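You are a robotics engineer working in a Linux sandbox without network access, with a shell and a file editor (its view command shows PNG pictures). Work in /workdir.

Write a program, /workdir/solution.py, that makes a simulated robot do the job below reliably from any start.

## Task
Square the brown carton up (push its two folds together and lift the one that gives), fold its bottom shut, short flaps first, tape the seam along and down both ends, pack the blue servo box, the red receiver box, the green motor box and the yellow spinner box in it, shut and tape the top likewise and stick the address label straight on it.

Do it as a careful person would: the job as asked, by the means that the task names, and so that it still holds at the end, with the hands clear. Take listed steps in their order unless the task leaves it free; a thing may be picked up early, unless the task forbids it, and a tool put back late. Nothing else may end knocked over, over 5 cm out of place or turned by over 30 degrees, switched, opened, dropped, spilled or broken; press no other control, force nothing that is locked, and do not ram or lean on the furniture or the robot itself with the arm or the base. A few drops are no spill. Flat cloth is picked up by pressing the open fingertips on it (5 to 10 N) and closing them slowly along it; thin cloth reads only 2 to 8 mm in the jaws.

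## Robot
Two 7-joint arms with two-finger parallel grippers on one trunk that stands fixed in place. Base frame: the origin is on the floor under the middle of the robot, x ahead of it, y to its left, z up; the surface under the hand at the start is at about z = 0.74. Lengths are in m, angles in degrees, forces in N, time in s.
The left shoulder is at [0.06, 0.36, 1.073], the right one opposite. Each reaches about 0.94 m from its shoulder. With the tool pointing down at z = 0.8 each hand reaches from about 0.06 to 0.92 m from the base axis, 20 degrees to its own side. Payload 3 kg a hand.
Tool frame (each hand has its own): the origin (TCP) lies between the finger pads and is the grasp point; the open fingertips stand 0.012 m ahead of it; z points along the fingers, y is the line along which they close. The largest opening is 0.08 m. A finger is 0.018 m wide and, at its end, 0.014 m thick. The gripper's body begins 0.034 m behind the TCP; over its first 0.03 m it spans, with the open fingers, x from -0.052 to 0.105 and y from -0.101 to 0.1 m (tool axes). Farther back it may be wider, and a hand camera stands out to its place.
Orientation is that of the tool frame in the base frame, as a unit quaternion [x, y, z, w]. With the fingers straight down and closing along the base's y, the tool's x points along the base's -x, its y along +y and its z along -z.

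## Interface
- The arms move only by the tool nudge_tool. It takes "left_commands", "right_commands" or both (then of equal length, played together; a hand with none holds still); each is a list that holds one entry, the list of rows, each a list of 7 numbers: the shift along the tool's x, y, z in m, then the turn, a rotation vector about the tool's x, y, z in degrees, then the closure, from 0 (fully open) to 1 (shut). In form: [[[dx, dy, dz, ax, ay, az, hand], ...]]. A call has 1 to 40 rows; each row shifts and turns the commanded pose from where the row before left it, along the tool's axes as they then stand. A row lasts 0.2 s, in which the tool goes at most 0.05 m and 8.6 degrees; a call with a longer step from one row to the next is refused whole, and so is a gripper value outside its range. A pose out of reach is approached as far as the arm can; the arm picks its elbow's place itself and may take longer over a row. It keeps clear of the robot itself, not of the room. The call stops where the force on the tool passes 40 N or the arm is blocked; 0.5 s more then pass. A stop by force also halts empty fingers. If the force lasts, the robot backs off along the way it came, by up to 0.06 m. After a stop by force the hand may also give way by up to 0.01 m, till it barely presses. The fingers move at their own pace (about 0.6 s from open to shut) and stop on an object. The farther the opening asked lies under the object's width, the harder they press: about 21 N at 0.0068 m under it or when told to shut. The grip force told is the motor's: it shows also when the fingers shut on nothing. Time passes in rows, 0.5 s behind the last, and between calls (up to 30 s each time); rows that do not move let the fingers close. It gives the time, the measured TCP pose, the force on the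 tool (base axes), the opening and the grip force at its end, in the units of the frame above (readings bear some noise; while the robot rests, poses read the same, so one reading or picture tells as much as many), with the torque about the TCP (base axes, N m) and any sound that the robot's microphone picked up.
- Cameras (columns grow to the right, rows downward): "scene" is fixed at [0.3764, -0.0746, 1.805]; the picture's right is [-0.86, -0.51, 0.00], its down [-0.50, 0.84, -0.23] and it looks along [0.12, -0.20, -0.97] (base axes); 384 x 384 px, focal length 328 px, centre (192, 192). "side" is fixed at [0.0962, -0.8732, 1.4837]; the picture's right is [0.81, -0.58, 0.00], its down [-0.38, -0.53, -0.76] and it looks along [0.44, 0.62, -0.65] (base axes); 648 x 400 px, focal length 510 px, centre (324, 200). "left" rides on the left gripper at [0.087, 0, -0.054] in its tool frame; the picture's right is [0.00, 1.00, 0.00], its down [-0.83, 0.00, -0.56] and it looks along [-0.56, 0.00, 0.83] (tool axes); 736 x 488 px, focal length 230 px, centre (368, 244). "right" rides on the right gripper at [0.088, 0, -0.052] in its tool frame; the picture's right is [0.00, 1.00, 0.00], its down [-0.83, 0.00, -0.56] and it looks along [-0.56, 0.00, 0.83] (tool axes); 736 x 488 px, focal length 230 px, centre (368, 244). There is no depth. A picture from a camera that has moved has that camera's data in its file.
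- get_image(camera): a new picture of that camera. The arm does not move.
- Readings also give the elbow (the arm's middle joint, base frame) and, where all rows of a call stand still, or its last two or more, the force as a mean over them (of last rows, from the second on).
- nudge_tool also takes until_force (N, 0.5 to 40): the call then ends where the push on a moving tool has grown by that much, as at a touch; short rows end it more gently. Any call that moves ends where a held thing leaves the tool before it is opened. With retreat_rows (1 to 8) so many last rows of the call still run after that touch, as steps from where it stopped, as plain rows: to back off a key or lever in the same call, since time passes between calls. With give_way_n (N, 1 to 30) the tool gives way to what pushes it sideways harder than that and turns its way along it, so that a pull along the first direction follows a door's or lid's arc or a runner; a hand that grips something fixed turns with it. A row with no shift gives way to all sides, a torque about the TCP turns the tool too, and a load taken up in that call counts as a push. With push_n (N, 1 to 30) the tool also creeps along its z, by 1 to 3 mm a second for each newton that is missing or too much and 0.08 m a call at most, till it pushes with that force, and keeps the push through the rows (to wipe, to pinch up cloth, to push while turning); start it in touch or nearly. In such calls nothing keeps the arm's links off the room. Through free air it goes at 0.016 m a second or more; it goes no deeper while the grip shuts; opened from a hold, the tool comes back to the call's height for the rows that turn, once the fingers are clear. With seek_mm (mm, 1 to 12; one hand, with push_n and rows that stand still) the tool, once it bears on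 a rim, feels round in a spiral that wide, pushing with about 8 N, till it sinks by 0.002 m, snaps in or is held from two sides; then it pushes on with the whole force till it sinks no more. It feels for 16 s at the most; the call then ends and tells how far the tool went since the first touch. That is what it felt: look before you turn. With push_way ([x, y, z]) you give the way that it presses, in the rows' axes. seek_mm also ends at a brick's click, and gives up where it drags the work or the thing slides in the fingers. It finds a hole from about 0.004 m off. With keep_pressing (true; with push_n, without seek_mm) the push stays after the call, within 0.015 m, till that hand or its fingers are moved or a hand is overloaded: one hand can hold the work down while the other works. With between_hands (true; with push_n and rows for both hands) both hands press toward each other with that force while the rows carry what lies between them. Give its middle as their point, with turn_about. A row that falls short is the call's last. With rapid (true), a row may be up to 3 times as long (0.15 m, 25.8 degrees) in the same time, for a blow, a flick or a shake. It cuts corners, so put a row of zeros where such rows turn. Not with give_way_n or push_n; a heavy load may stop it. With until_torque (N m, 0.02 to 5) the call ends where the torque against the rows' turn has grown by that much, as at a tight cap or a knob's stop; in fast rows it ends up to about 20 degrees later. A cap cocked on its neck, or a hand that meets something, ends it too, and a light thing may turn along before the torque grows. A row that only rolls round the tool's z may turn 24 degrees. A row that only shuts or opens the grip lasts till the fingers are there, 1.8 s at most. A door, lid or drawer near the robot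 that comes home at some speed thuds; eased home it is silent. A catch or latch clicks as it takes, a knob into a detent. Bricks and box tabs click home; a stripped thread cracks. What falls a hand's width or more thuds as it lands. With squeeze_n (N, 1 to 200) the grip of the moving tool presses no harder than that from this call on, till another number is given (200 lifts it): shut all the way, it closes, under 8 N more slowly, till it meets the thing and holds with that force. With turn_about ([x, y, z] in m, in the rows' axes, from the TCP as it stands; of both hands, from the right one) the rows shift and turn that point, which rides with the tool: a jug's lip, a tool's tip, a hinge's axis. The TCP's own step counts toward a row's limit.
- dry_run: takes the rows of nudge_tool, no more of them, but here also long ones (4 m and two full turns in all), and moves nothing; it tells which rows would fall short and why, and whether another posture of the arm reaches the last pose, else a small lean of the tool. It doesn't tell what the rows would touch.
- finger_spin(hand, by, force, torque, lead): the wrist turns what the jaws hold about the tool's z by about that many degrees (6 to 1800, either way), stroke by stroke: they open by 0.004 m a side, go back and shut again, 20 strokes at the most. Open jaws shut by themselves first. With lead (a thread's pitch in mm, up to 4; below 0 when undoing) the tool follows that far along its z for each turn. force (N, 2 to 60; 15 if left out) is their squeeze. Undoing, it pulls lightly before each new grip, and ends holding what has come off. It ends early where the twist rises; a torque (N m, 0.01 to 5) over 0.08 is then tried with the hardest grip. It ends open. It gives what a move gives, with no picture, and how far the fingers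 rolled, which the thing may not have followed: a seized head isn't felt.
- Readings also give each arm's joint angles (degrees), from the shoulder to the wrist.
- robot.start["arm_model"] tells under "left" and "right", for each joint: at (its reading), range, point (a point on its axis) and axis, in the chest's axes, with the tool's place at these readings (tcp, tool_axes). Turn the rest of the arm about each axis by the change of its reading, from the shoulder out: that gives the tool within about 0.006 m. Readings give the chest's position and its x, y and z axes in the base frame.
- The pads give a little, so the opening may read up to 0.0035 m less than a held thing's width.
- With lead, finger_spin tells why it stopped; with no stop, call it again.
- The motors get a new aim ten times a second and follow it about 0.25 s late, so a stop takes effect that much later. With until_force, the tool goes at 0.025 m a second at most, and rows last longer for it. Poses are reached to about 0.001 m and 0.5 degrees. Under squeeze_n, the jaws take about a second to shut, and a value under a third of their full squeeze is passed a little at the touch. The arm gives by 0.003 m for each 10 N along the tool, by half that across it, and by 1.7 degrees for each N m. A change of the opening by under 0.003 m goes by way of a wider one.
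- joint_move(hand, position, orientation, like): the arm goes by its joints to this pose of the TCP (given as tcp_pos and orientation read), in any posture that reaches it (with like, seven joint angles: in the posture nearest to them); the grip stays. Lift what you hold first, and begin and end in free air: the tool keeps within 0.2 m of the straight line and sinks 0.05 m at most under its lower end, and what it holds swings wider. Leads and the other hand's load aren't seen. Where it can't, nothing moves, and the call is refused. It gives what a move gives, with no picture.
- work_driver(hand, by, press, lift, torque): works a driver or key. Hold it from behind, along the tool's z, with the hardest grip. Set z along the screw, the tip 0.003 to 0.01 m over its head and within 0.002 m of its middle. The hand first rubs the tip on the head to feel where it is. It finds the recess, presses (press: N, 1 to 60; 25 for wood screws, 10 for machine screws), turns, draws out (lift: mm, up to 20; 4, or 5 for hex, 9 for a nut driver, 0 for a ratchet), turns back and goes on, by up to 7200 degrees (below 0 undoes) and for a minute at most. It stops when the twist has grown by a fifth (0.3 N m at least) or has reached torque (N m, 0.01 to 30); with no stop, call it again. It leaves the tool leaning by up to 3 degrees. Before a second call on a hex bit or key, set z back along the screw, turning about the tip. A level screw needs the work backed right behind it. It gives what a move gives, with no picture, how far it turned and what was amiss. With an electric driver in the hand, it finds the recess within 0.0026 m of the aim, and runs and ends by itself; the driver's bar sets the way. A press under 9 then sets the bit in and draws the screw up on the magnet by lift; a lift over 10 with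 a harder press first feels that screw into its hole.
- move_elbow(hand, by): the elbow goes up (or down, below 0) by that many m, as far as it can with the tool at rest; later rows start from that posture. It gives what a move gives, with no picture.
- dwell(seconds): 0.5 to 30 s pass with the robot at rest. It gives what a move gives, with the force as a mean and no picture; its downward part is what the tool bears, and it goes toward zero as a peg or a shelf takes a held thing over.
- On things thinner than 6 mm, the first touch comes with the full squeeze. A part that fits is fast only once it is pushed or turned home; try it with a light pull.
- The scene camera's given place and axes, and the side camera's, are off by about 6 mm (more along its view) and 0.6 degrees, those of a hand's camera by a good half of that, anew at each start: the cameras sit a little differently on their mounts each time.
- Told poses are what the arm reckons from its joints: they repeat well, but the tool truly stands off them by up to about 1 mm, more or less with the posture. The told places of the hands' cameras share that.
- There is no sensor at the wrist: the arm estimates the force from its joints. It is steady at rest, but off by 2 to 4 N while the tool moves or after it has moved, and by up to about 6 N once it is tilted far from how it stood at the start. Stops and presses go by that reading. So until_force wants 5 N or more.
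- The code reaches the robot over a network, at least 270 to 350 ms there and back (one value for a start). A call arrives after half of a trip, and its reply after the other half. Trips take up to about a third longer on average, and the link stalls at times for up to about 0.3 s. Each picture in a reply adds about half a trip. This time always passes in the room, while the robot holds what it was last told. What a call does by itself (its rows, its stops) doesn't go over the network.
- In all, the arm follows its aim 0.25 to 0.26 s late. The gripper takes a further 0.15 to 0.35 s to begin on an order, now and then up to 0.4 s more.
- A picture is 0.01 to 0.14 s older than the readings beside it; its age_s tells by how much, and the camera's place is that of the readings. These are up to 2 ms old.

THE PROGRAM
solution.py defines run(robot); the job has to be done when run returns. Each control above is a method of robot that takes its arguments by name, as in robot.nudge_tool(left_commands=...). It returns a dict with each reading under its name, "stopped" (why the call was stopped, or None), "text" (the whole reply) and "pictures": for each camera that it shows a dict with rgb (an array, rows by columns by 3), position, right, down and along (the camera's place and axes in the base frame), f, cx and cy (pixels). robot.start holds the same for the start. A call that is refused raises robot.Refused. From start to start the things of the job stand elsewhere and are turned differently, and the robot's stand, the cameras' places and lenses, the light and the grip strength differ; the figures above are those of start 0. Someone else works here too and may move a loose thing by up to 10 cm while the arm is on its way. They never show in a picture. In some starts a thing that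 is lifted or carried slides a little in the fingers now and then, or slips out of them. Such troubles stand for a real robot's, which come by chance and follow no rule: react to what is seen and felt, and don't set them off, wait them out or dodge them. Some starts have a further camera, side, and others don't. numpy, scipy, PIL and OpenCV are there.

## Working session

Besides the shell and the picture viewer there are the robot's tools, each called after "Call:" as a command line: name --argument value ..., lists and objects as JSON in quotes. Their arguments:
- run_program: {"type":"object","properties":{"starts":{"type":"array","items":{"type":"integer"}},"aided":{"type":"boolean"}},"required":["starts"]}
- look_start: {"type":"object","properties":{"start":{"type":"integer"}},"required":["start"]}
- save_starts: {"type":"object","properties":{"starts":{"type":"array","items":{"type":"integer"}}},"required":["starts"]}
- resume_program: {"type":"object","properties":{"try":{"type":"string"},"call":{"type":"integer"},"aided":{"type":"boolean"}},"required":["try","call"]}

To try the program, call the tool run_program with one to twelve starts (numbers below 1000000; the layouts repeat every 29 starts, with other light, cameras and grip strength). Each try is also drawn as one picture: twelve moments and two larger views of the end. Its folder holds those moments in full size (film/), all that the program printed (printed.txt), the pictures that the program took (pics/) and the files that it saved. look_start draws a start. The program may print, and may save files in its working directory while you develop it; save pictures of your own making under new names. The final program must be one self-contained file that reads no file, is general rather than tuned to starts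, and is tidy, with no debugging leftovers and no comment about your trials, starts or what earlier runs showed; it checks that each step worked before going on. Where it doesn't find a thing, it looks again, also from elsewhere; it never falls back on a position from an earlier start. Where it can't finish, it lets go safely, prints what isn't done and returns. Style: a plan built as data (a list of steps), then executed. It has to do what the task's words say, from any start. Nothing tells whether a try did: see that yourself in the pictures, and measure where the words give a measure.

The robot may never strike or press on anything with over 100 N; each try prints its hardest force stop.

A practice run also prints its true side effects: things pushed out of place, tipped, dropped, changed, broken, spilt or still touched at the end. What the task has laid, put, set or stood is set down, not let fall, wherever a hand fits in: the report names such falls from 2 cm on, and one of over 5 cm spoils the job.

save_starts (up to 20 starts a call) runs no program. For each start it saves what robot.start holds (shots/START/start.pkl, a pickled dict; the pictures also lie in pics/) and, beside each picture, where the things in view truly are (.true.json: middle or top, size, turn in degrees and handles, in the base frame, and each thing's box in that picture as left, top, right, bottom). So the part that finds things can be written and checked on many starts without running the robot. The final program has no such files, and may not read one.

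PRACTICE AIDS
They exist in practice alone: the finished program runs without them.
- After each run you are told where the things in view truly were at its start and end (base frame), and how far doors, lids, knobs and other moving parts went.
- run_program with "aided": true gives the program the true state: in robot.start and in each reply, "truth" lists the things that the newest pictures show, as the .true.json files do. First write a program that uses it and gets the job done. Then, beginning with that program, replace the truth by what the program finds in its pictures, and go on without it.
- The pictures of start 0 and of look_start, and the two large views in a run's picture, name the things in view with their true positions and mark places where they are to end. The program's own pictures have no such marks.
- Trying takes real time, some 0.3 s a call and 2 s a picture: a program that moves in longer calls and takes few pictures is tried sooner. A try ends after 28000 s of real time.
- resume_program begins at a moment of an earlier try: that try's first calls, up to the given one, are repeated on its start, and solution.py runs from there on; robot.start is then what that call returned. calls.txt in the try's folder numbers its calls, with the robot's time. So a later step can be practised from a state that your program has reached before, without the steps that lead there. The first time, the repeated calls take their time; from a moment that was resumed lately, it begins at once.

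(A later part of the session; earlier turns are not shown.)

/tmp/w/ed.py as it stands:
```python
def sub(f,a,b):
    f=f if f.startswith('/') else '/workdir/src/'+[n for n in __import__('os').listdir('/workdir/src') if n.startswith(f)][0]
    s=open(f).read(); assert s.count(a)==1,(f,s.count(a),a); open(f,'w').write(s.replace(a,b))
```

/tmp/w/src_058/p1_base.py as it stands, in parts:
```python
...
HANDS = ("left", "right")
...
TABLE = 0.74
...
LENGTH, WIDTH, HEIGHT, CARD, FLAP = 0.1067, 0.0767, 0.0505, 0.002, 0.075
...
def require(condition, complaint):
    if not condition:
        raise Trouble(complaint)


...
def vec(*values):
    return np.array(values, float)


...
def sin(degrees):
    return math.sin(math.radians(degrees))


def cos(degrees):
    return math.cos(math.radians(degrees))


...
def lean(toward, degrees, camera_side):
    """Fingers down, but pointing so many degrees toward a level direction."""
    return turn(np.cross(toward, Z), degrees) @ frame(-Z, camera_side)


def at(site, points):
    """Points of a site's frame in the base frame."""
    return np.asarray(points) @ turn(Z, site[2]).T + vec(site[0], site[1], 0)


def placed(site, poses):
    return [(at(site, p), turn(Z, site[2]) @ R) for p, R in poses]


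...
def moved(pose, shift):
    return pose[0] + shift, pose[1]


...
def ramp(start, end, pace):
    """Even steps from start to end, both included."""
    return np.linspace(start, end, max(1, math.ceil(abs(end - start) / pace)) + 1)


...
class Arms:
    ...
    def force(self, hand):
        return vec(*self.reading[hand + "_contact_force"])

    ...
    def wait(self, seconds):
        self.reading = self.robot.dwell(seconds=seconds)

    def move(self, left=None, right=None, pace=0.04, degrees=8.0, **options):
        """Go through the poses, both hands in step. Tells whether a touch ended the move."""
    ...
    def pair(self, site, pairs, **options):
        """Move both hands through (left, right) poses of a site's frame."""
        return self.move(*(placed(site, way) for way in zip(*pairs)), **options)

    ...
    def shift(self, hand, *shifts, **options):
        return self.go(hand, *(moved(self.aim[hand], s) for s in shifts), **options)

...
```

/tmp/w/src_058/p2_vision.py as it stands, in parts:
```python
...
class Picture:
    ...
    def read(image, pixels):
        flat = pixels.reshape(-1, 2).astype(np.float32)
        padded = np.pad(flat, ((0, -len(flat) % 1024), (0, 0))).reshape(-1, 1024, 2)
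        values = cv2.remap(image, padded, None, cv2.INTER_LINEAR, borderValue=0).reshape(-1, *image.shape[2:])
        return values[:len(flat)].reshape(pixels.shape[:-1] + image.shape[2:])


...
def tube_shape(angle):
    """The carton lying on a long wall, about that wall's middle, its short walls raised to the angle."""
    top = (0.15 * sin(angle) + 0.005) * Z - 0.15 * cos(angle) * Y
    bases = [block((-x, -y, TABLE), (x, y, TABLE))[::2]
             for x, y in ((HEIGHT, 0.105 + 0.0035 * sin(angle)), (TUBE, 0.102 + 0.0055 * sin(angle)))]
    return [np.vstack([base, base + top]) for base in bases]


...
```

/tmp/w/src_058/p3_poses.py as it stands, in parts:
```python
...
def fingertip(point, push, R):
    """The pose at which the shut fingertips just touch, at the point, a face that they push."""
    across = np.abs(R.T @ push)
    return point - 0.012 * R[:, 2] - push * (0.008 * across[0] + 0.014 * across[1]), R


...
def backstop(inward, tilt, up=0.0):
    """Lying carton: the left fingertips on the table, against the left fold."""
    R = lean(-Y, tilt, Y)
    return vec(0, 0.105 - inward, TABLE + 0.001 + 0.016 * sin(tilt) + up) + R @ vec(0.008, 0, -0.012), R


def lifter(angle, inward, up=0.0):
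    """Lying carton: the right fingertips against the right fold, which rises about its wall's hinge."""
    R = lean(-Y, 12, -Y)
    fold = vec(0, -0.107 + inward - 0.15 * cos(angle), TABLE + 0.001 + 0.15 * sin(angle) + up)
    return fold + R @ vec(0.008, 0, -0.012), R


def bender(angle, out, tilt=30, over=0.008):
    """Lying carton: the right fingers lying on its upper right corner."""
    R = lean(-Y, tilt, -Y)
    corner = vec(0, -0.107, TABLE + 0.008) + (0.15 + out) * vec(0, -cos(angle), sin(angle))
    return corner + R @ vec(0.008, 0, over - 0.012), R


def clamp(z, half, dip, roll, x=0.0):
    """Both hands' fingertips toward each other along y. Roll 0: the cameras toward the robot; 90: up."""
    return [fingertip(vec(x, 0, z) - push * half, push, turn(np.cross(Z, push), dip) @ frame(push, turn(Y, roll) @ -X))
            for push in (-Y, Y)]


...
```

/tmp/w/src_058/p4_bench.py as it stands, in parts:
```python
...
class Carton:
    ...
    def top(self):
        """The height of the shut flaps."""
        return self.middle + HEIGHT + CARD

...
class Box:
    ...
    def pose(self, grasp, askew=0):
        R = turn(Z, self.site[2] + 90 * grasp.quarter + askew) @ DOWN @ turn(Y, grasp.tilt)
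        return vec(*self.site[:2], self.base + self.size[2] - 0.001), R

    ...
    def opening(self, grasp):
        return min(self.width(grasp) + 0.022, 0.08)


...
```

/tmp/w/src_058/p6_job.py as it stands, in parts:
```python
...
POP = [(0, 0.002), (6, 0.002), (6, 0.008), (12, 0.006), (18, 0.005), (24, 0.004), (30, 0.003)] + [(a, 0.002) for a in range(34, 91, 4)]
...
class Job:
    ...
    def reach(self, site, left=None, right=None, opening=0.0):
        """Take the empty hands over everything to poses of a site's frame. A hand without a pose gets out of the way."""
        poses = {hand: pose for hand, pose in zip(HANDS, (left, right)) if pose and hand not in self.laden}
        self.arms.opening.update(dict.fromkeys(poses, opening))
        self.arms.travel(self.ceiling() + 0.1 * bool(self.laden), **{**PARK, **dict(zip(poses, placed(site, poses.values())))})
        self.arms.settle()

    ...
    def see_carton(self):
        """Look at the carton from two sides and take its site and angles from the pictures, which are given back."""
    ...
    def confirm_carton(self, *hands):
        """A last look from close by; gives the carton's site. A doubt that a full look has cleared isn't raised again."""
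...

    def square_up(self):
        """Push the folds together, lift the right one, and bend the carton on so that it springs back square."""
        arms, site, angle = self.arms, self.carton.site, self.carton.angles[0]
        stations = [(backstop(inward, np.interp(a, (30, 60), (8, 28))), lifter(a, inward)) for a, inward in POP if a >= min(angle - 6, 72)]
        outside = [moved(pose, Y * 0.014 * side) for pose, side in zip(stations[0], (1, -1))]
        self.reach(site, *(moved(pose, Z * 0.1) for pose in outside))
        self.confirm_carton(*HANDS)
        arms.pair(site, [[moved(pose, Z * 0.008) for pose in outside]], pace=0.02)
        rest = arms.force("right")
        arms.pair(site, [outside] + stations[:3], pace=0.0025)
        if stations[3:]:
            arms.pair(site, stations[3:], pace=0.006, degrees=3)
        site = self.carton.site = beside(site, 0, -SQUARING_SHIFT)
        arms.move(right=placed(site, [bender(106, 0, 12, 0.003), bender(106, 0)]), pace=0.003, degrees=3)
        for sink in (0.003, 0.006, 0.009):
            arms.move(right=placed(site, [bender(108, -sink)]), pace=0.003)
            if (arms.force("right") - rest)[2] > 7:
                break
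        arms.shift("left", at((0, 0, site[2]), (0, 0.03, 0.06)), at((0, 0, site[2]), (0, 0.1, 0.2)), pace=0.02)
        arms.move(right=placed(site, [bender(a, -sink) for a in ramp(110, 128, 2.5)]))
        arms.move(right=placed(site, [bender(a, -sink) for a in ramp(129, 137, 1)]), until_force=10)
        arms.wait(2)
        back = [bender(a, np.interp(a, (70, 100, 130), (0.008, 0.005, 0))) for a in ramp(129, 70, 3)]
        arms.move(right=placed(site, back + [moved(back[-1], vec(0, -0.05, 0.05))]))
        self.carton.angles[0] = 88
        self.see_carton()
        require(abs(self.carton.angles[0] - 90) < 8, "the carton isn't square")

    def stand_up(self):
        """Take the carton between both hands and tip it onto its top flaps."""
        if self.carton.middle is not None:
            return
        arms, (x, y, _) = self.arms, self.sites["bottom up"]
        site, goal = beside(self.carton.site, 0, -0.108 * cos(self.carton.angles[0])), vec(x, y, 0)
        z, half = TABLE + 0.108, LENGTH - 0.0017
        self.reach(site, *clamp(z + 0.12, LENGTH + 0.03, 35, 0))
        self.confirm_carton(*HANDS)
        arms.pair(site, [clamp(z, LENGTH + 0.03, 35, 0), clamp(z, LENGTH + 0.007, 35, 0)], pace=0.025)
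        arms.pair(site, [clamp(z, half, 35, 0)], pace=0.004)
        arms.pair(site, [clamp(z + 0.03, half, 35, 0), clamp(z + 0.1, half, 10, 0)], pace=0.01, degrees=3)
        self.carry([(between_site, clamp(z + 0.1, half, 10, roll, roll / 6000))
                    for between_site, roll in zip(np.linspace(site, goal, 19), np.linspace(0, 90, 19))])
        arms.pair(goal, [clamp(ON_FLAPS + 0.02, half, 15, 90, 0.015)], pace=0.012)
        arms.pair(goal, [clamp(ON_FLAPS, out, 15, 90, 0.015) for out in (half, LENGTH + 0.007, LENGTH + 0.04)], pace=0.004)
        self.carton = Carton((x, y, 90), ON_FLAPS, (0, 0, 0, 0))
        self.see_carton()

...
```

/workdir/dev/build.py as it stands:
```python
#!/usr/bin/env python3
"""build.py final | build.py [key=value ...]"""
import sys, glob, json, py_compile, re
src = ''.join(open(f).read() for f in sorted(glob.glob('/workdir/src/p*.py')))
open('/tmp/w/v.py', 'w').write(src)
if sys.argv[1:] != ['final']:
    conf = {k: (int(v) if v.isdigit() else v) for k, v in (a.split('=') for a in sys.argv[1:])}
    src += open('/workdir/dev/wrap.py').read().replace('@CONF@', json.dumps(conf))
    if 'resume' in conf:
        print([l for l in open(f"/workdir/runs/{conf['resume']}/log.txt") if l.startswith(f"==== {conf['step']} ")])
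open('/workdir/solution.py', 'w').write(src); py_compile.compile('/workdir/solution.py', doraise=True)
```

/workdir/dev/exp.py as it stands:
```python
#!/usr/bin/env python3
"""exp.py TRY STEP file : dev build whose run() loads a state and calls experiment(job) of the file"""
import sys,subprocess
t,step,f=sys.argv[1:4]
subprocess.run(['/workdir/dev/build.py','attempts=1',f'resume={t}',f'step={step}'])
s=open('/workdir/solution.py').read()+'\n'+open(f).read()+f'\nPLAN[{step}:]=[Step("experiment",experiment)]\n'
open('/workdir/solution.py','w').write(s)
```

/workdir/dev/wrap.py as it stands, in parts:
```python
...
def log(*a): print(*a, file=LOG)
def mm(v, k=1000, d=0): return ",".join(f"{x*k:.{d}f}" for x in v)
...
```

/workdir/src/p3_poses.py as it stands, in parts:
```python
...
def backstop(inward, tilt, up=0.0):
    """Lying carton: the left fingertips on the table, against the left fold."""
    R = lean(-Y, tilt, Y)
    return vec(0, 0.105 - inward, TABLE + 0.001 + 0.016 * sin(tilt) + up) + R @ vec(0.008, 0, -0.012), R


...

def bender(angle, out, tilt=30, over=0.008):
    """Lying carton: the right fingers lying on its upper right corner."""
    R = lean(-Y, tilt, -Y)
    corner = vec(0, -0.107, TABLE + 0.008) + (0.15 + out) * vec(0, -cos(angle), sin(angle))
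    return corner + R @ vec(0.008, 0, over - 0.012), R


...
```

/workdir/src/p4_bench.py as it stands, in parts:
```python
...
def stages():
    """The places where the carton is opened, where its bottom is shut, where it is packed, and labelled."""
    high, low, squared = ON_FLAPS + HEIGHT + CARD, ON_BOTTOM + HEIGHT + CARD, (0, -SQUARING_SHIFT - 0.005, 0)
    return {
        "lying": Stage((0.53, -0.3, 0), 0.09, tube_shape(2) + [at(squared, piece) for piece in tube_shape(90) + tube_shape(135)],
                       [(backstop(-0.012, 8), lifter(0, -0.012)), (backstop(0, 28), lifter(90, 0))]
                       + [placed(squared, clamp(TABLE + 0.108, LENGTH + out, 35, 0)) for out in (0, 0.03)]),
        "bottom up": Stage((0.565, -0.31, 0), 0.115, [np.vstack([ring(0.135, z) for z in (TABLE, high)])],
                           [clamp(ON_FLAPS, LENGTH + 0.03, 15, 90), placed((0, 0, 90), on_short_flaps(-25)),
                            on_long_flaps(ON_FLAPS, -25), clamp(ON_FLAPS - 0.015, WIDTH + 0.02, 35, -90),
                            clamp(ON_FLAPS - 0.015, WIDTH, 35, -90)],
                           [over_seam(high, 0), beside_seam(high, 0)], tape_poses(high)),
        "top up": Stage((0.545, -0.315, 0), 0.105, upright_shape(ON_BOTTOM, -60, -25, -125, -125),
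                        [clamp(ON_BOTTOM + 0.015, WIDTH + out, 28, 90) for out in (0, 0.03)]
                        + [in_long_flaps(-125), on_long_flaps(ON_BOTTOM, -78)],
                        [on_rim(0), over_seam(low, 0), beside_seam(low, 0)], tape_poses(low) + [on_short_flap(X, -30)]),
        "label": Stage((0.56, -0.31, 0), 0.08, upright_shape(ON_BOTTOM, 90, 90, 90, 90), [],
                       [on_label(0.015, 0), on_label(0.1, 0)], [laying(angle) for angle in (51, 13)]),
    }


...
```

```bash
cd /tmp/w; cat > e1.py <<'EOF'
from ed import sub
sub('p3','''def bender(angle, out, tilt=30, over=0.008):
    """Lying carton: the right fingers lying on its upper right corner."""
    R = lean(-Y, tilt, -Y)
    corner = vec(0, -0.107, TABLE + 0.008) + (0.15 + out) * vec(0, -cos(angle), sin(angle))
    return corner + R @ vec(0.008, 0, over - 0.012), R
''','''def on_tube(angle, up, inward=0.04):
    """Lying carton: the right fingertips on its top, so far from the right corner."""
    return fingertip(vec(0, -0.107 + inward - 0.15 * cos(angle), TABLE + 0.008 + 0.15 * sin(angle) + up), -Z, lean(-Y, 4, -Y))
''')
sub('p3','TABLE + 0.001 + 0.016 * sin(tilt) + up','TABLE + 0.0003 + 0.022 * sin(tilt) + up')
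s=open('/workdir/src/p6_job.py').read()
a=s.index('    def square_up(self):'); b=s.index('    def stand_up(self):')
s=s[:a]+'''    def square_up(self):
        """Push the folds together, lift the right one, and bend the carton on so that it springs back square."""
        arms, site, angle = self.arms, self.carton.site, self.carton.angles[0]
        stations = [(backstop(inward, np.interp(a, (30, 60), (8, 28))), lifter(a, inward)) for a, inward in POP if a >= min(angle - 6, 72)]
        outside = [moved(pose, Y * 0.014 * side) for pose, side in zip(stations[0], (1, -1))]
        self.reach(site, *(moved(pose, Z * 0.1) for pose in outside))
        self.confirm_carton(*HANDS)
        arms.pair(site, [[moved(pose, Z * 0.008) for pose in outside]], pace=0.02)
        arms.pair(site, [outside] + stations[:3], pace=0.0025)
        if stations[3:]:
            arms.pair(site, stations[3:], pace=0.006, degrees=3)
        arms.wait(1)
        arms.move(right=placed(site, [lifter(a, 0.002) for a in ramp(86, 54, 4)] + [lifter(54, -0.008, 0.055)]), pace=0.012)
        self.overbend(max(angle, 62))
        self.carton.angles[0] = 88
        self.see_carton()
        require(abs(self.carton.angles[0] - 90) < 8, "the carton isn't square")

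    def overbend(self, guess):
        """Draw the half-open carton's top over to the left and press it down. The left fingers stop its base at first."""
        arms, site = self.arms, self.carton.site
        arms.move(right=placed(site, [on_tube(guess, 0.17 - 0.15 * sin(guess))]), pace=0.02)
        require(arms.move(right=placed(site, [on_tube(guess, -0.02)]), until_force=6), "the carton didn't open")
        first = math.degrees(math.asin(min((arms.pose("right")[0][2] - on_tube(0, 0)[0][2]) / 0.15, 1)))
        inward, upright = 0.04 + 0.15 * (cos(first) - cos(guess)), max(first, 77)

        def draw(angles, ups, **options):
            arms.move(right=placed(site, [on_tube(a, up, inward) for a, up in np.broadcast(angles, ups)]), **options)

        draw(ramp(first, upright, 2), -0.004, pace=0.004)
        arms.shift("left", at((0, 0, site[2]), (0, 0.04, 0.05)), at((0, 0, site[2]), (0, 0.14, 0.2)), pace=0.02)
        draw(np.linspace(upright, 135, 24), np.linspace(-0.004, -0.002, 24))
        arms.wait(2)
        draw(np.linspace(132, 90, 15), np.linspace(0, 0.004, 15))
        arms.shift("right", Z * 0.04)

'''+s[b:]
open('/workdir/src/p6_job.py','w').write(s)
sub('p4','''[at(squared, piece) for piece in tube_shape(90) + tube_shape(135)],''','''tube_shape(135) + [at(squared, piece) for piece in tube_shape(105)],''')
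sub('p4','''+ [placed(squared, clamp(TABLE + 0.108, LENGTH + out, 35, 0)) for out in (0, 0.03)]),''','''+ [clamp(TABLE + 0.108, LENGTH + out, 35, 0) for out in (0, 0.03)]),''')
EOF
python3 e1.py; /workdir/dev/build.py attempts=1 resume=058_start22 step=3 last=4
```

```text
['==== 3 square the carton up after call 71 cpu 22\n', '==== 3 square the carton up after call 115 cpu 25\n']
```

Call:
resume_program --try "058_start22" --call 71 --aided true

```text
start 22: the program ran to its end; ended at 217 s after 20 calls; force stops 0; side effects: none; picture: runs/059_start22/film.png
truly, at the start (base frame, m): brown carton middle [0.464, -0.247, 0.742], turned -83.0 degrees; blue servo box middle [0.544, -0.061, 0.754], turned 167.0 degrees; brown carton inside top [0.42, -0.252, 0.818], turned -83.0 degrees; red receiver box middle [0.429, 0.011, 0.752], turned 91.0 degrees; green motor box middle [0.685, 0.008, 0.76], turned -169.0 degrees; yellow spinner box middle [0.798, 0.001, 0.758], turned -84.0 degrees; address label middle [0.737, -0.141, 0.815], turned -86.0 degrees; grey sock middle [0.561, 0.13, 0.769], its own corners (two of the hem, then the upper outer ends) [[0.535, 0.095, 0.745], [0.59, 0.147, 0.749], [0.548, 0.166, 0.75], [0.593, 0.171, 0.75]], the middle of its top edge [0.559, 0.091, 0.775], 21% lying open; grey sock middle [0.705, 0.126, 0.771], its own corners (two of the hem, then the upper outer ends) [[0.659, 0.146, 0.743], [0.695, 0.106, 0.754], [0.713, 0.134, 0.741], [0.73, 0.181, 0.742]], the middle of its top edge [0.713, 0.139, 0.83], 22% lying open; brown carton back wall middle [0.482, -0.396, 0.751], turned to 178.0 degrees (shut 90.0, open 0.0); red terry cloth middle [0.627, 0.304, 0.76], its own corners [[0.617,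 0.329, 0.743], [0.731, 0.328, 0.743], [0.74, 0.3, 0.743], [0.544, 0.37, 0.743]], 26% lying open; brown carton back top flap middle [0.57, -0.385, 0.751], turned to 0.0 degrees (shut 90.0, open 0.0); brown carton right wall middle [0.485, -0.426, 0.744], turned to 2.0 degrees (shut 90.0, open 0.0); yellow polishing cloth middle [0.383, 0.151, 0.763], its own corners [[0.462, 0.175, 0.743], [0.442, 0.101, 0.75], [0.401, 0.096, 0.741], [0.357, 0.234, 0.742]], 22% lying open; brown carton back bottom flap middle [0.394, -0.406, 0.751], turned to 0.0 degrees (shut 90.0, open 0.0); brown carton right bottom flap middle [0.401, -0.436, 0.744], turned to -0.0 degrees (shut 90.0, open 0.0)
truly, at the end (base frame, m): brown carton middle [0.451, -0.29, 0.742], turned -100.0 degrees; blue servo box middle [0.544, -0.061, 0.754], turned 167.0 degrees; brown carton inside top [0.407, -0.283, 0.818], turned -100.0 degrees; red receiver box middle [0.429, 0.011, 0.752], turned 91.0 degrees; green motor box middle [0.685, 0.008, 0.76], turned -169.0 degrees; yellow spinner box middle [0.78, 0.028, 0.758], turned -94.0 degrees; address label middle [0.737, -0.141, 0.815], turned -86.0 degrees; brown carton back top flap middle [0.521, -0.404, 0.857], turned to 0.0 degrees (shut 90.0, open 0.0); brown carton back wall middle [0.434, -0.389, 0.857], turned to 131.8 degrees (shut 90.0, open 0.0); brown carton right top flap middle [0.508, -0.459, 0.798], turned to -0.0 degrees (shut 90.0, open 0.0); brown carton right wall middle [0.424, -0.444, 0.798], turned to 48.2 degrees (shut 90.0, open 0.0); red tape gun middle [0.554, -0.621, 0.769], turned 0.0 degrees; brown carton back bottom flap middle [0.346, -0.373, 0.857], turned to 0.0 degrees (shut 90.0, open 0.0); brown carton right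 bottom flap middle [0.34, -0.43, 0.798], turned to 0.0 degrees (shut 90.0, open 0.0); yellow polishing cloth middle [0.383, 0.151, 0.763], its own corners [[0.462, 0.175, 0.743], [0.442, 0.101, 0.75], [0.401, 0.096, 0.741], [0.357, 0.234, 0.742]], 22% lying open; red terry cloth middle [0.627, 0.304, 0.76], its own corners [[0.617, 0.329, 0.743], [0.731, 0.328, 0.743], [0.74, 0.3, 0.743], [0.544, 0.37, 0.743]], 26% lying open
truly, parts that move: brown carton back wall turns from 90 (shut) to 0 (open) degrees: 178 at the start, 74.1 to 178 on the way, 131.8 at the end; brown carton back top flap turns from 90 (shut) to 0 (open) degrees: 0 at the start, 0 to 0 on the way, 0 at the end; brown carton right wall turns from 90 (shut) to 0 (open) degrees: 2 at the start, 2 to 105.9 on the way, 48.2 at the end; brown carton back bottom flap turns from 90 (shut) to 0 (open) degrees: 0 at the start, 0 to 0 on the way, 0 at the end; brown carton right bottom flap turns from 90 (shut) to 0 (open) degrees: -0 at the start, -0 to -0 on the way, 0 at the end; brown carton left top flap turns from 90 (shut) to 0 (open) degrees: 0 at the start, 0 to 0 on the way, 0 at the end; brown carton front top flap turns from 90 (shut) to 0 (open) degrees: 0 at the start, 0 to 0.1 on the way, 0.1 at the end; brown carton left wall turns from 90 (shut) to 0 (open) degrees: 2 at the start, 2 to 105.9 on the way, 48.2 at the end
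While trying to square the carton up: the carton didn't open
Not done: square the carton up; stand it bottom up
```

```bash
cd /tmp/w; W=220 ./l 059:22 71 92
```

```text
[72] square_up:1542 t164 |L 474,-164,854 F-1,2,1 w0.0 |R 404,-559,854 F-0,-0,0 w0.0 ## C[453,-289,742 y-100 t0] Bb=0 Bt=0 Bw=178 Fb=0 Lb=0 Lt=0 Lw=2 Rb=0 Rw=2 
[74] get_i confirm_carton:1395 ## Rt=-0 
   FIT card 452,-289 -10.3 q0.55 d 0,0 -0.4
[75] square_up:1544 t167 |L 474,-164,762 F-1,2,2 w0.0 |R 405,-560,762 F-2,0,0 w0.0
[76] square_up:1545 t171 |L 474,-176,753 F-0,22,7 w0.0 |R 407,-546,771 F-6,-21,2 w0.0 ## C[454,-289,742 y-101 t0] Bw=172 Lw=8 Rw=8 
[77] square_up:1547 t176 |L 473,-174,755 F0,4,-2 w0.0 |R 415,-498,866 F-1,-4,0 w0.0 ## C[453,-290,744 y-101 t1] Bw=129 Lw=51 Rw=51 
[78] square_up:1547 t182 |L 473,-174,756 F-1,6,-0 w0.0 |R 432,-398,904 F-1,-4,-0 w0.0 ## C[444,-327,747 y-101 t1] Bw=74 Lw=106 Rw=106 
[79] dwell square_up:1548 t183 |L 473,-174,757 F-0,6,-0 w0.0 |R 432,-398,904 F-1,-4,-1 w0.0
[80] square_up:1549 t187 |R 416,-495,930 F0,-0,-2 w0.0 ## C[451,-292,742 y-100 t0] Bw=130 Ft=0 Lw=50 Rw=50 
[81] overbend:1558 t189 |R 428,-424,930 F1,0,1 w0.0
[82] overbend:1559 t192 |R 428,-424,872 F-1,-1,-0 w0.0 ## C[451,-290,742 y-100 t0] Bw=132 Lw=48 Rw=48 
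   TROUBLE Trouble("the carton didn't open")
   peak 24 
==== 99 let go after call 82 cpu 1
[83] dwell let_go:1888 t194 |L 472,-175,757 F-1,2,2 w0.0 |R 428,-424,873 F-1,-0,-1 w0.0
[84] draw_off:1880 t195 |L 472,-175,757 F-1,2,2 w12.0
[85] draw_off:1882 t197 |L 474,-163,794 F-0,2,-0 w12.0
[86] draw_off:1880 t199 |R 428,-424,873 F-0,0,-0 w12.0
[87] draw_off:1882 t201 |R 428,-423,913 F1,1,0 w12.0
[88] draw_off:1883 t206 |L 348,350,1100 F-1,-0,1 w12.0
[89] joint draw_off:1883 t212 |L 350,350,1100 F-1,2,-1 w12.0 |R 428,-422,913 F0,1,-1 w12.0
[90] draw_off:1883 t216 |R 449,-621,1099 F-0,-1,-1 w12.0 ## gun[554,-621,769 y0 t0] 
[91] joint draw_off:1883 t217 |L 350,350,1100 F-2,0,0 w12.0 |R 450,-621,1099 F-0,0,0 w12.0
   peak 3 
```

```bash
cd /tmp/w; grep -h "slide_carton" /workdir/runs/058_start*/log.txt | grep nudge | sed -E 's/ q-?[0-9]+(,-?[0-9]+){6}//g' | cut -c1-110 | head -24; python3 - <<'EOF'
from ed import sub
sub('p6','self.overbend(max(angle, 62))','self.overbend(max(angle, 50))')
sub('p6','for a in ramp(86, 54, 4)] + [lifter(54, -0.008, 0.055)]','for a in ramp(86, 46, 4)] + [lifter(46, -0.008, 0.06)]')
EOF
/workdir/dev/build.py attempts=1 resume=058_start22 step=3 last=3
```

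```text
[68] nudge slide_carton:1529 t154 |L 350,351,1100 F0,2,-1 w79.9 |R 643,-435,830 F-2,-1,0 w79.9
[70] nudge slide_carton:1531 t156 |R 642,-436,775 F-2,0,1 w79.9
[71] nudge slide_carton:1532 t158 |R 643,-436,764 F-6,1,16 w79.9
[72] nudge slide_carton:1533 t164 |R 546,-375,764 F6,2,18 w79.9
[73] nudge slide_carton:1534 t165 |R 539,-375,786 F-1,1,-1 w79.9
[55] nudge slide_carton:1529 t120 |L 350,350,1099 F0,-0,-1 w80.1 |R 539,-431,830 F-1,-1,2 w79.5
[57] nudge slide_carton:1531 t122 |R 540,-431,776 F2,0,0 w79.5
[58] nudge slide_carton:1532 t124 |R 540,-431,764 F-4,2,22 w79.5
[59] nudge slide_carton:1533 t128 |R 533,-377,764 F2,-9,18 w79.8 ## C[531,-302,742 y-89 t0] 
[60] nudge slide_carton:1534 t129 |R 530,-375,785 F2,-1,0 w79.5 ## C[529,-301,742 y-89 t0] 
[29] nudge slide_carton:1529 t68 |L 350,350,1101 F-2,2,-0 w80.0 |R 472,-323,829 F-1,-0,0 w80.0
[31] nudge slide_carton:1531 t70 |R 473,-322,775 F-0,-1,-1 w80.0
[32] nudge slide_carton:1532 t72 |R 472,-322,764 F-7,-1,21 w80.0
[33] nudge slide_carton:1533 t75 |R 441,-362,764 F6,6,20 w79.7 ## C[443,-285,742 y-91 t0] 
[34] nudge slide_carton:1534 t77 |R 436,-364,786 F-1,-1,-1 w80.0 ## C[440,-288,742 y-91 t0] 
[63] nudge slide_carton:1529 t144 |L 350,349,1101 F-2,2,1 w80.0 |R 439,-363,830 F1,0,-0 w80.0
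[65] nudge slide_carton:1531 t146 |R 438,-364,775 F-2,0,-0 w80.0
[66] nudge slide_carton:1532 t148 |R 438,-363,764 F-5,-1,23 w79.9 ## C[441,-288,742 y-91 t0] 
[67] nudge slide_carton:1533 t152 |R 440,-361,764 F1,8,20 w79.8 ## C[455,-287,742 y-100 t0] 
[68] nudge slide_carton:1534 t153 |R 436,-365,786 F-1,-0,-0 w80.0 ## C[453,-289,742 y-100 t0] 
[42] nudge slide_carton:1529 t93 |L 350,349,1100 F1,-0,-0 w80.0 |R 752,-337,830 F1,1,-0 w79.9
[44] nudge slide_carton:1531 t95 |R 752,-337,775 F-0,0,0 w79.9
[45] nudge slide_carton:1532 t97 |R 753,-337,764 F-4,0,16 w79.8 ## C[735,-263,742 y-77 t0] 
[46] nudge slide_carton:1533 t103 |R 546,-375,764 F7,2,22 w79.9 ## C[547,-299,742 y-90 t0] 
['==== 3 square the carton up after call 71 cpu 22\n', '==== 3 square the carton up after call 115 cpu 25\n']
```

Call:
resume_program --try "058_start22" --call 71 --aided true

```text
start 22: the program ran to its end; ended at 241 s after 27 calls; force stops 0; side effects: none; picture: runs/060_start22/film.png
truly, at the start (base frame, m): brown carton middle [0.464, -0.247, 0.742], turned -83.0 degrees; blue servo box middle [0.544, -0.061, 0.754], turned 167.0 degrees; brown carton inside top [0.42, -0.252, 0.818], turned -83.0 degrees; red receiver box middle [0.429, 0.011, 0.752], turned 91.0 degrees; green motor box middle [0.685, 0.008, 0.76], turned -169.0 degrees; yellow spinner box middle [0.798, 0.001, 0.758], turned -84.0 degrees; address label middle [0.737, -0.141, 0.815], turned -86.0 degrees; grey sock middle [0.561, 0.13, 0.769], its own corners (two of the hem, then the upper outer ends) [[0.535, 0.095, 0.745], [0.59, 0.147, 0.749], [0.548, 0.166, 0.75], [0.593, 0.171, 0.75]], the middle of its top edge [0.559, 0.091, 0.775], 21% lying open; grey sock middle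 [0.705, 0.126, 0.771], its own corners (two of the hem, then the upper outer ends) [[0.659, 0.146, 0.743], [0.695, 0.106, 0.754], [0.713, 0.134, 0.741], [0.73, 0.181, 0.742]], the middle of its top edge [0.713, 0.139, 0.83], 22% lying open; brown carton back wall middle [0.482, -0.396, 0.751], turned to 178.0 degrees (shut 90.0, open 0.0); red terry cloth middle [0.627, 0.304, 0.76], its own corners [[0.617, 0.329, 0.743], [0.731, 0.328, 0.743], [0.74, 0.3, 0.743], [0.544, 0.37, 0.743]], 26% lying open; brown carton back top flap middle [0.57, -0.385, 0.751], turned to 0.0 degrees (shut 90.0, open 0.0); brown carton right wall middle [0.485, -0.426, 0.744], turned to 2.0 degrees (shut 90.0, open 0.0); yellow polishing cloth middle [0.383, 0.151, 0.763], its own corners [[0.462, 0.175, 0.743], [0.442, 0.101, 0.75], [0.401, 0.096, 0.741], [0.357, 0.234, 0.742]], 22% lying open; brown carton back bottom flap middle [0.394, -0.406, 0.751], turned to 0.0 degrees (shut 90.0, open 0.0); brown carton right bottom flap middle [0.401, -0.436, 0.744], turned to -0.0 degrees (shut 90.0, open 0.0)
truly, at the end (base frame, m): brown carton middle [0.452, -0.291, 0.742], turned -101.0 degrees; blue servo box middle [0.544, -0.061, 0.754], turned 167.0 degrees; brown carton inside top [0.408, -0.282, 0.818], turned -101.0 degrees; red receiver box middle [0.429, 0.011, 0.752], turned 91.0 degrees; green motor box middle [0.685, 0.008, 0.76], turned -169.0 degrees; yellow spinner box middle [0.78, 0.028, 0.758], turned -94.0 degrees; address label middle [0.737, -0.141, 0.815], turned -86.0 degrees; brown carton back top flap middle [0.521, -0.408, 0.854], turned to 0.0 degrees (shut 90.0, open 0.0); brown carton back wall middle [0.433, -0.392, 0.854], turned to 133.5 degrees (shut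 90.0, open 0.0); brown carton right top flap middle [0.507, -0.461, 0.797], turned to -0.0 degrees (shut 90.0, open 0.0); brown carton right wall middle [0.423, -0.446, 0.797], turned to 46.5 degrees (shut 90.0, open 0.0); red tape gun middle [0.554, -0.621, 0.769], turned 0.0 degrees; brown carton back bottom flap middle [0.346, -0.376, 0.854], turned to 0.0 degrees (shut 90.0, open 0.0); brown carton right bottom flap middle [0.34, -0.43, 0.797], turned to 0.0 degrees (shut 90.0, open 0.0); yellow polishing cloth middle [0.383, 0.151, 0.763], its own corners [[0.462, 0.175, 0.743], [0.442, 0.101, 0.75], [0.401, 0.096, 0.741], [0.357, 0.234, 0.742]], 22% lying open; red terry cloth middle [0.627, 0.304, 0.76], its own corners [[0.617, 0.329, 0.743], [0.731, 0.328, 0.743], [0.74, 0.3, 0.743], [0.544, 0.37, 0.743]], 26% lying open
truly, parts that move: brown carton back wall turns from 90 (shut) to 0 (open) degrees: 178 at the start, 74.4 to 178 on the way, 133.5 at the end; brown carton back top flap turns from 90 (shut) to 0 (open) degrees: 0 at the start, 0 to 0 on the way, 0 at the end; brown carton right wall turns from 90 (shut) to 0 (open) degrees: 2 at the start, 2 to 105.6 on the way, 46.5 at the end; brown carton back bottom flap turns from 90 (shut) to 0 (open) degrees: 0 at the start, 0 to 0 on the way, 0 at the end; brown carton right bottom flap turns from 90 (shut) to 0 (open) degrees: -0 at the start, -0 to -0 on the way, 0 at the end; brown carton left bottom flap turns from 90 (shut) to 0 (open) degrees: 0 at the start, 0 to 0 on the way, 0 at the end; brown carton right top flap turns from 90 (shut) to 0 (open) degrees: -0 at the start, -0 to -0 on the way, -0 at the end; brown carton front bottom flap turns from 90 (shut) to 0 (open) degrees: 0.1 at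 the start, 0.1 to 0.1 on the way, 0.1 at the end
While trying to square the carton up: the carton isn't square
Not done: square the carton up
```

```bash
cd /tmp/w; W=220 ./l 060:22 79 100
```

```text
[79] dwell square_up:1548 t183 |L 472,-174,756 F-0,6,-0 w0.0 |R 432,-398,904 F-0,-4,-2 w0.0 ## Bw=74 Lw=106 Rw=106 
[80] square_up:1549 t188 |R 413,-511,922 F0,0,-2 w0.0 ## C[452,-291,742 y-100 t0] Bw=131 Ft=0 Lw=49 Rw=49 
[81] overbend:1558 t189 |R 424,-449,930 F-0,1,-1 w0.0
[82] overbend:1559 t193 |R 423,-450,873 F-0,-1,-0 w0.0 STOP stopped in row 2 (right hand): the force on the tool changed by as much as was asked; the commanded pose now lies on the row's line, as far along as the tool go
[83] overbend:1566 t200 |R 436,-385,902 F-2,-1,-1 w0.0 ## C[452,-291,742 y-101 t0] Bw=134 Lw=46 Rw=46 
[84] overbend:1567 t204 |L 496,-37,956 F0,2,1 w0.0
[85] overbend:1568 t209 |R 460,-247,866 F-0,-1,-1 w0.0
[86] dwell overbend:1569 t212 |L 496,-37,956 F0,2,1 w0.0 |R 460,-247,865 F-0,-1,-0 w0.0
[87] overbend:1570 t216 |R 442,-351,915 F-0,0,-1 w0.0
[88] overbend:1571 t217 |R 442,-352,955 F-1,0,-1 w0.0
[89] see_carton:1384 t221 |L 407,-181,1030 F-2,2,2 w79.6 |R 497,-403,1030 F-0,-1,-0 w79.4
   SEE 452,-292 y-10.0 a48 sk0 q0.74 err -0.3,-0.9 y1.0 true 46
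   TROUBLE Trouble("the carton isn't square")
   peak 23 
==== 99 let go after call 91 cpu 1
[92] dwell let_go:1888 t224 |L 407,-181,1030 F-2,2,2 w79.6 |R 497,-403,1030 F-0,-1,-0 w79.4
[93] draw_off:1882 t226 |L 406,-177,1069 F-1,2,-0 w79.6
[94] draw_off:1882 t228 |R 499,-408,1070 F-1,-2,-1 w79.4
[95] draw_off:1883 t233 |L 350,350,1101 F-1,0,0 w79.6
[96] joint draw_off:1883 t234 |L 350,350,1100 F-1,1,1 w79.6 |R 498,-408,1070 F1,-0,-0 w79.4
[97] draw_off:1883 t240 |R 451,-620,1100 F-0,-1,-2 w79.4 ## gun[554,-621,769 y0 t0] 
[98] joint draw_off:1883 t241 |L 350,350,1100 F-1,2,-0 w79.6 |R 450,-620,1100 F0,-0,-1 w79.4
   peak 3 
```

```bash
cd /tmp/w; cat > e1.py <<'EOF'
from ed import sub
s=open('/workdir/src/p3_poses.py').read()
a=s.index('def on_tube('); b=s.index('def clamp(')
s=s[:a]+'''def astride(angle, up=0.0):
    """Lying carton: the right hand, open by 0.04 m, with one finger against the right wall and one on the top."""
    R = lean(Y, 20, -X)
    return vec(0, -0.0715 - 0.135 * cos(angle), TABLE + 0.008 + 0.15 * sin(angle) + up) - R @ vec(0, 0.02, 0.012), R


'''+s[b:]
open('/workdir/src/p3_poses.py','w').write(s)
s=open('/workdir/src/p6_job.py').read()
a=s.index('        arms.wait(1)\n        arms.move(right=placed(site, [lifter(a, 0.002)'); b=s.index('    def stand_up(self):')
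s=s[:a]+'''        arms.move(right=placed(site, [lifter(a, 0.002) for a in ramp(86, 42, 4)] + [lifter(42, -0.008, 0.07)]), pace=0.015)
        self.overbend(min(max(angle - 8, 40), 77))
        self.carton.angles[0] = 88
        self.see_carton()
        require(abs(self.carton.angles[0] - 90) < 8, "the carton isn't square")

    def overbend(self, first):
        """Lead the half-open carton's top over to the left. The left fingers stop its base till the right ones press on it."""
        arms, site = self.arms, self.carton.site

        def lead(start, end, ups, **options):
            angles = ramp(start, end, 2.5)
            arms.move(right=placed(site, map(astride, angles, np.interp(angles, *zip(*ups)))), **options)

        arms.opening["right"] = 0.04
        arms.move(right=placed(site, [astride(first, 0.185 - 0.15 * sin(first))]))
        lead(first, 77, [(40, 0.018), (50, 0.007), (68, 0.003), (77, -0.004)], pace=0.012)
        arms.shift("left", at((0, 0, site[2]), (0, 0.04, 0.05)), at((0, 0, site[2]), (0, 0.14, 0.2)), pace=0.02)
        lead(77, 135, [(95, -0.004), (115, -0.002)])
        arms.wait(2)
        lead(132, 80, [(80, 0.008), (132, 0.001)])
        arms.shift("right", Z * 0.05)

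'''+s[b:]
open('/workdir/src/p6_job.py','w').write(s)
EOF
python3 e1.py; /workdir/dev/build.py attempts=1 resume=058_start22 step=3 last=3
```

```text
['==== 3 square the carton up after call 71 cpu 22\n', '==== 3 square the carton up after call 115 cpu 25\n']
```

Call:
resume_program --try "058_start22" --call 71 --aided true

```text
start 22: the program ran to its end; ended at 217 s after 18 calls; force stops 1, the hardest at 40 N; side effects: none; picture: runs/061_start22/film.png
truly, at the start (base frame, m): brown carton middle [0.464, -0.247, 0.742], turned -83.0 degrees; blue servo box middle [0.544, -0.061, 0.754], turned 167.0 degrees; brown carton inside top [0.42, -0.252, 0.818], turned -83.0 degrees; red receiver box middle [0.429, 0.011, 0.752], turned 91.0 degrees; green motor box middle [0.685, 0.008, 0.76], turned -169.0 degrees; yellow spinner box middle [0.798, 0.001, 0.758], turned -84.0 degrees; address label middle [0.737, -0.141, 0.815], turned -86.0 degrees; grey sock middle [0.561, 0.13, 0.769], its own corners (two of the hem, then the upper outer ends) [[0.535, 0.095, 0.745], [0.59, 0.147, 0.749], [0.548, 0.166, 0.75], [0.593, 0.171, 0.75]], the middle of its top edge [0.559, 0.091, 0.775], 21% lying open; grey sock middle [0.705, 0.126, 0.771], its own corners (two of the hem, then the upper outer ends) [[0.659, 0.146, 0.743], [0.695, 0.106, 0.754], [0.713, 0.134, 0.741], [0.73, 0.181, 0.742]], the middle of its top edge [0.713, 0.139, 0.83], 22% lying open; brown carton back wall middle [0.482, -0.396, 0.751], turned to 178.0 degrees (shut 90.0, open 0.0); red terry cloth middle [0.627, 0.304, 0.76], its own corners [[0.617, 0.329, 0.743], [0.731, 0.328, 0.743], [0.74, 0.3, 0.743], [0.544, 0.37, 0.743]], 26% lying open; brown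 carton back top flap middle [0.57, -0.385, 0.751], turned to 0.0 degrees (shut 90.0, open 0.0); brown carton right wall middle [0.485, -0.426, 0.744], turned to 2.0 degrees (shut 90.0, open 0.0); yellow polishing cloth middle [0.383, 0.151, 0.763], its own corners [[0.462, 0.175, 0.743], [0.442, 0.101, 0.75], [0.401, 0.096, 0.741], [0.357, 0.234, 0.742]], 22% lying open; brown carton back bottom flap middle [0.394, -0.406, 0.751], turned to 0.0 degrees (shut 90.0, open 0.0); brown carton right bottom flap middle [0.401, -0.436, 0.744], turned to -0.0 degrees (shut 90.0, open 0.0)
truly, at the end (base frame, m): brown carton middle [0.452, -0.288, 0.742], turned -100.0 degrees; blue servo box middle [0.544, -0.061, 0.754], turned 167.0 degrees; brown carton inside top [0.408, -0.28, 0.818], turned -100.0 degrees; red receiver box middle [0.429, 0.011, 0.752], turned 91.0 degrees; green motor box middle [0.685, 0.008, 0.76], turned -169.0 degrees; yellow spinner box middle [0.78, 0.028, 0.758], turned -94.0 degrees; address label middle [0.737, -0.141, 0.815], turned -86.0 degrees; brown carton back top flap middle [0.521, -0.409, 0.851], turned to 0.0 degrees (shut 90.0, open 0.0); brown carton back wall middle [0.434, -0.394, 0.851], turned to 135.6 degrees (shut 90.0, open 0.0); brown carton right top flap middle [0.508, -0.46, 0.795], turned to -0.0 degrees (shut 90.0, open 0.0); brown carton right wall middle [0.424, -0.446, 0.795], turned to 44.4 degrees (shut 90.0, open 0.0); red tape gun middle [0.554, -0.621, 0.769], turned 0.0 degrees; brown carton back bottom flap middle [0.346, -0.378, 0.851], turned to 0.0 degrees (shut 90.0, open 0.0); brown carton right bottom flap middle [0.341, -0.431, 0.795], turned to 0.0 degrees (shut 90.0, open 0.0); yellow polishing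 cloth middle [0.383, 0.151, 0.763], its own corners [[0.462, 0.175, 0.743], [0.442, 0.101, 0.75], [0.401, 0.096, 0.741], [0.357, 0.234, 0.742]], 22% lying open; red terry cloth middle [0.627, 0.304, 0.76], its own corners [[0.617, 0.329, 0.743], [0.731, 0.328, 0.743], [0.74, 0.3, 0.743], [0.544, 0.37, 0.743]], 26% lying open
truly, parts that move: brown carton back wall turns from 90 (shut) to 0 (open) degrees: 178 at the start, 74.2 to 178 on the way, 135.6 at the end; brown carton back top flap turns from 90 (shut) to 0 (open) degrees: 0 at the start, 0 to 0 on the way, 0 at the end; brown carton right wall turns from 90 (shut) to 0 (open) degrees: 2 at the start, 2 to 105.8 on the way, 44.4 at the end; brown carton back bottom flap turns from 90 (shut) to 0 (open) degrees: 0 at the start, 0 to 0 on the way, 0 at the end; brown carton right bottom flap turns from 90 (shut) to 0 (open) degrees: -0 at the start, -0 to -0 on the way, 0 at the end; brown carton left bottom flap turns from 90 (shut) to 0 (open) degrees: 0 at the start, 0 to 0 on the way, 0 at the end; brown carton right top flap turns from 90 (shut) to 0 (open) degrees: -0 at the start, -0 to -0 on the way, -0 at the end; brown carton front bottom flap turns from 90 (shut) to 0 (open) degrees: 0.1 at the start, 0.1 to 0.2 on the way, 0.2 at the end
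While trying to square the carton up: stopped in row 21 (right hand): the force on the tool passed its limit at 40 N (the readings are from after the stop); the commanded pose is now the measured one
Not done: square the carton up
```

```bash
cd /tmp/w; W=220 ./l 061:22 78 92
```

```text
[78] square_up:1548 t182 |L 473,-174,756 F-0,6,-0 w0.0 |R 432,-398,904 F-1,-4,-1 w0.0 ## C[444,-327,747 y-100 t1] Bw=74 Lw=106 Rw=106 
[79] square_up:1549 t186 |R 412,-518,924 F-1,0,0 w0.0 ## C[451,-290,742 y-100 t0] Bw=136 Fb=0 Ft=0 Lw=44 Rw=44 
[80] overbend:1564 t189 |R 417,-484,937 F-2,-0,-2 w40.0
[81] overbend:1565 t194 |R 431,-421,906 F-1,1,-0 w40.0 STOP stopped in row 21 (right hand): the force on the tool passed its limit at 40 N (the readings are from after the stop) ## C[452,-288,742 y-100 t0] Bw=133 Lw=47 R
   TROUBLE Trouble('stopped in row 21 (right hand): the force on the tool passed its limit at 40 N (the readings are from after the stop); the commanded pose is 
   peak 24 
==== 99 let go after call 81 cpu 1
[82] dwell let_go:1887 t196 |L 475,-170,757 F-0,2,1 w0.0 |R 431,-421,907 F-1,1,-0 w40.0 ## Bw=136 Lw=44 Rw=44 
[83] draw_off:1879 t198 |L 475,-170,757 F-0,2,1 w12.0
[84] draw_off:1881 t199 |L 476,-158,794 F-1,2,-0 w12.0
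[85] draw_off:1881 t201 |R 429,-428,946 F1,0,1 w40.0
[86] draw_off:1882 t207 |L 350,351,1100 F-1,-1,1 w12.0
[87] joint draw_off:1882 t212 |L 350,350,1100 F-2,2,-0 w12.0 |R 429,-428,946 F0,0,-0 w40.0
[88] draw_off:1882 t215 |R 449,-620,1100 F-2,1,0 w40.0 ## gun[554,-621,769 y0 t0] 
[89] joint draw_off:1882 t216 |L 350,350,1100 F-2,1,0 w12.0 |R 449,-620,1100 F-1,0,-0 w40.0
   peak 3 
```

```bash
cd /tmp/w; cat > x1.py <<'EOF'
def overbend(self, first):
    arms, site = self.arms, self.carton.site
    arms.opening["right"] = 0.04
    arms.move(right=placed(site, [astride(first, 0.185 - 0.15 * sin(first))]))
    for a, up in [(40, .018), (45, .012), (50, .007), (55, .006), (60, .005), (65, .004), (70, .003), (73, .002), (73, 0), (73, -.002), (75, -.002), (77, -.002)]:
        arms.move(right=placed(site, [astride(a, up)]), pace=0.012); log('   plan', a, up, 'left', mm(arms.force('left'), 1))
    arms.shift("left", at((0, 0, site[2]), (0, 0.04, 0.05)), at((0, 0, site[2]), (0, 0.14, 0.2)), pace=0.02)
    for a, up in [(82, -.002), (90, -.002), (98, -.002), (106, -.002), (114, -.002), (122, -.002), (130, -.002), (135, -.002)]:
        arms.move(right=placed(site, [astride(a - 4, up), astride(a, up)]), pace=0.012); log('   plan', a, up)
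    arms.wait(2)
    for a, up in [(125, .002), (115, .003), (105, .005), (95, .006), (85, .008), (80, 0.008), (80, .05)]:
        arms.move(right=placed(site, [astride(a, up)]), pace=0.008); log('   plan', a, up)
Job.overbend = overbend
def experiment(job): job.square_up()
EOF
/workdir/dev/exp.py 058_start22 3 x1.py
```

```text
['==== 3 square the carton up after call 71 cpu 22\n', '==== 3 square the carton up after call 115 cpu 25\n']
```

Call:
resume_program --try "058_start22" --call 71 --aided true

```text
start 22: the program ran to its end; ended at 231 s after 32 calls; force stops 1, the hardest at 40 N; side effects: none; picture: runs/062_start22/film.png
truly, at the start (base frame, m): brown carton middle [0.464, -0.247, 0.742], turned -83.0 degrees; blue servo box middle [0.544, -0.061, 0.754], turned 167.0 degrees; brown carton inside top [0.42, -0.252, 0.818], turned -83.0 degrees; red receiver box middle [0.429, 0.011, 0.752], turned 91.0 degrees; green motor box middle [0.685, 0.008, 0.76], turned -169.0 degrees; yellow spinner box middle [0.798, 0.001, 0.758], turned -84.0 degrees; address label middle [0.737, -0.141, 0.815], turned -86.0 degrees; grey sock middle [0.561, 0.13, 0.769], its own corners (two of the hem, then the upper outer ends) [[0.535, 0.095, 0.745], [0.59, 0.147, 0.749], [0.548, 0.166, 0.75], [0.593, 0.171, 0.75]], the middle of its top edge [0.559, 0.091, 0.775], 21% lying open; grey sock middle [0.705, 0.126, 0.771], its own corners (two of the hem, then the upper outer ends) [[0.659, 0.146, 0.743], [0.695, 0.106, 0.754], [0.713, 0.134, 0.741], [0.73, 0.181, 0.742]], the middle of its top edge [0.713, 0.139, 0.83], 22% lying open; brown carton back wall middle [0.482, -0.396, 0.751], turned to 178.0 degrees (shut 90.0, open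 0.0); red terry cloth middle [0.627, 0.304, 0.76], its own corners [[0.617, 0.329, 0.743], [0.731, 0.328, 0.743], [0.74, 0.3, 0.743], [0.544, 0.37, 0.743]], 26% lying open; brown carton back top flap middle [0.57, -0.385, 0.751], turned to 0.0 degrees (shut 90.0, open 0.0); brown carton right wall middle [0.485, -0.426, 0.744], turned to 2.0 degrees (shut 90.0, open 0.0); yellow polishing cloth middle [0.383, 0.151, 0.763], its own corners [[0.462, 0.175, 0.743], [0.442, 0.101, 0.75], [0.401, 0.096, 0.741], [0.357, 0.234, 0.742]], 22% lying open; brown carton back bottom flap middle [0.394, -0.406, 0.751], turned to 0.0 degrees (shut 90.0, open 0.0); brown carton right bottom flap middle [0.401, -0.436, 0.744], turned to -0.0 degrees (shut 90.0, open 0.0)
truly, at the end (base frame, m): brown carton middle [0.455, -0.276, 0.742], turned -100.0 degrees; blue servo box middle [0.544, -0.061, 0.754], turned 167.0 degrees; brown carton inside top [0.411, -0.268, 0.818], turned -100.0 degrees; red receiver box middle [0.429, 0.011, 0.752], turned 91.0 degrees; green motor box middle [0.685, 0.008, 0.76], turned -169.0 degrees; yellow spinner box middle [0.78, 0.028, 0.758], turned -94.0 degrees; address label middle [0.737, -0.141, 0.815], turned -86.0 degrees; brown carton back top flap middle [0.524, -0.397, 0.85], turned to 0.0 degrees (shut 90.0, open 0.0); brown carton back wall middle [0.436, -0.382, 0.85], turned to 135.9 degrees (shut 90.0, open 0.0); red tape gun middle [0.554, -0.621, 0.769], turned 0.0 degrees; brown carton right top flap middle [0.511, -0.448, 0.794], turned to -0.0 degrees (shut 90.0, open 0.0); brown carton right wall middle [0.427, -0.434, 0.795], turned to 44.1 degrees (shut 90.0, open 0.0); brown carton back bottom flap middle [0.349, -0.367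, 0.85], turned to 0.0 degrees (shut 90.0, open 0.0); brown carton right bottom flap middle [0.344, -0.419, 0.794], turned to 0.0 degrees (shut 90.0, open 0.0); yellow polishing cloth middle [0.383, 0.151, 0.763], its own corners [[0.462, 0.175, 0.743], [0.442, 0.101, 0.75], [0.401, 0.096, 0.741], [0.357, 0.234, 0.742]], 22% lying open; red terry cloth middle [0.627, 0.304, 0.76], its own corners [[0.617, 0.329, 0.743], [0.731, 0.328, 0.743], [0.74, 0.3, 0.743], [0.544, 0.37, 0.743]], 26% lying open
truly, parts that move: brown carton back wall turns from 90 (shut) to 0 (open) degrees: 178 at the start, 74.6 to 178 on the way, 135.9 at the end; brown carton back top flap turns from 90 (shut) to 0 (open) degrees: 0 at the start, 0 to 0 on the way, 0 at the end; brown carton right wall turns from 90 (shut) to 0 (open) degrees: 2 at the start, 2 to 105.4 on the way, 44.1 at the end; brown carton back bottom flap turns from 90 (shut) to 0 (open) degrees: 0 at the start, 0 to 0 on the way, 0 at the end; brown carton right bottom flap turns from 90 (shut) to 0 (open) degrees: -0 at the start, -0 to -0 on the way, 0 at the end; brown carton left bottom flap turns from 90 (shut) to 0 (open) degrees: 0 at the start, 0 to 0 on the way, 0 at the end; brown carton right top flap turns from 90 (shut) to 0 (open) degrees: -0 at the start, -0 to -0 on the way, -0 at the end; brown carton front bottom flap turns from 90 (shut) to 0 (open) degrees: 0.1 at the start, 0.1 to 0.2 on the way, 0.2 at the end
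While trying to experiment: stopped in row 2 (right hand): the force on the tool passed its limit at 40 N (the readings are from after the stop); the commanded pose is now the measured one
Not done: experiment
```

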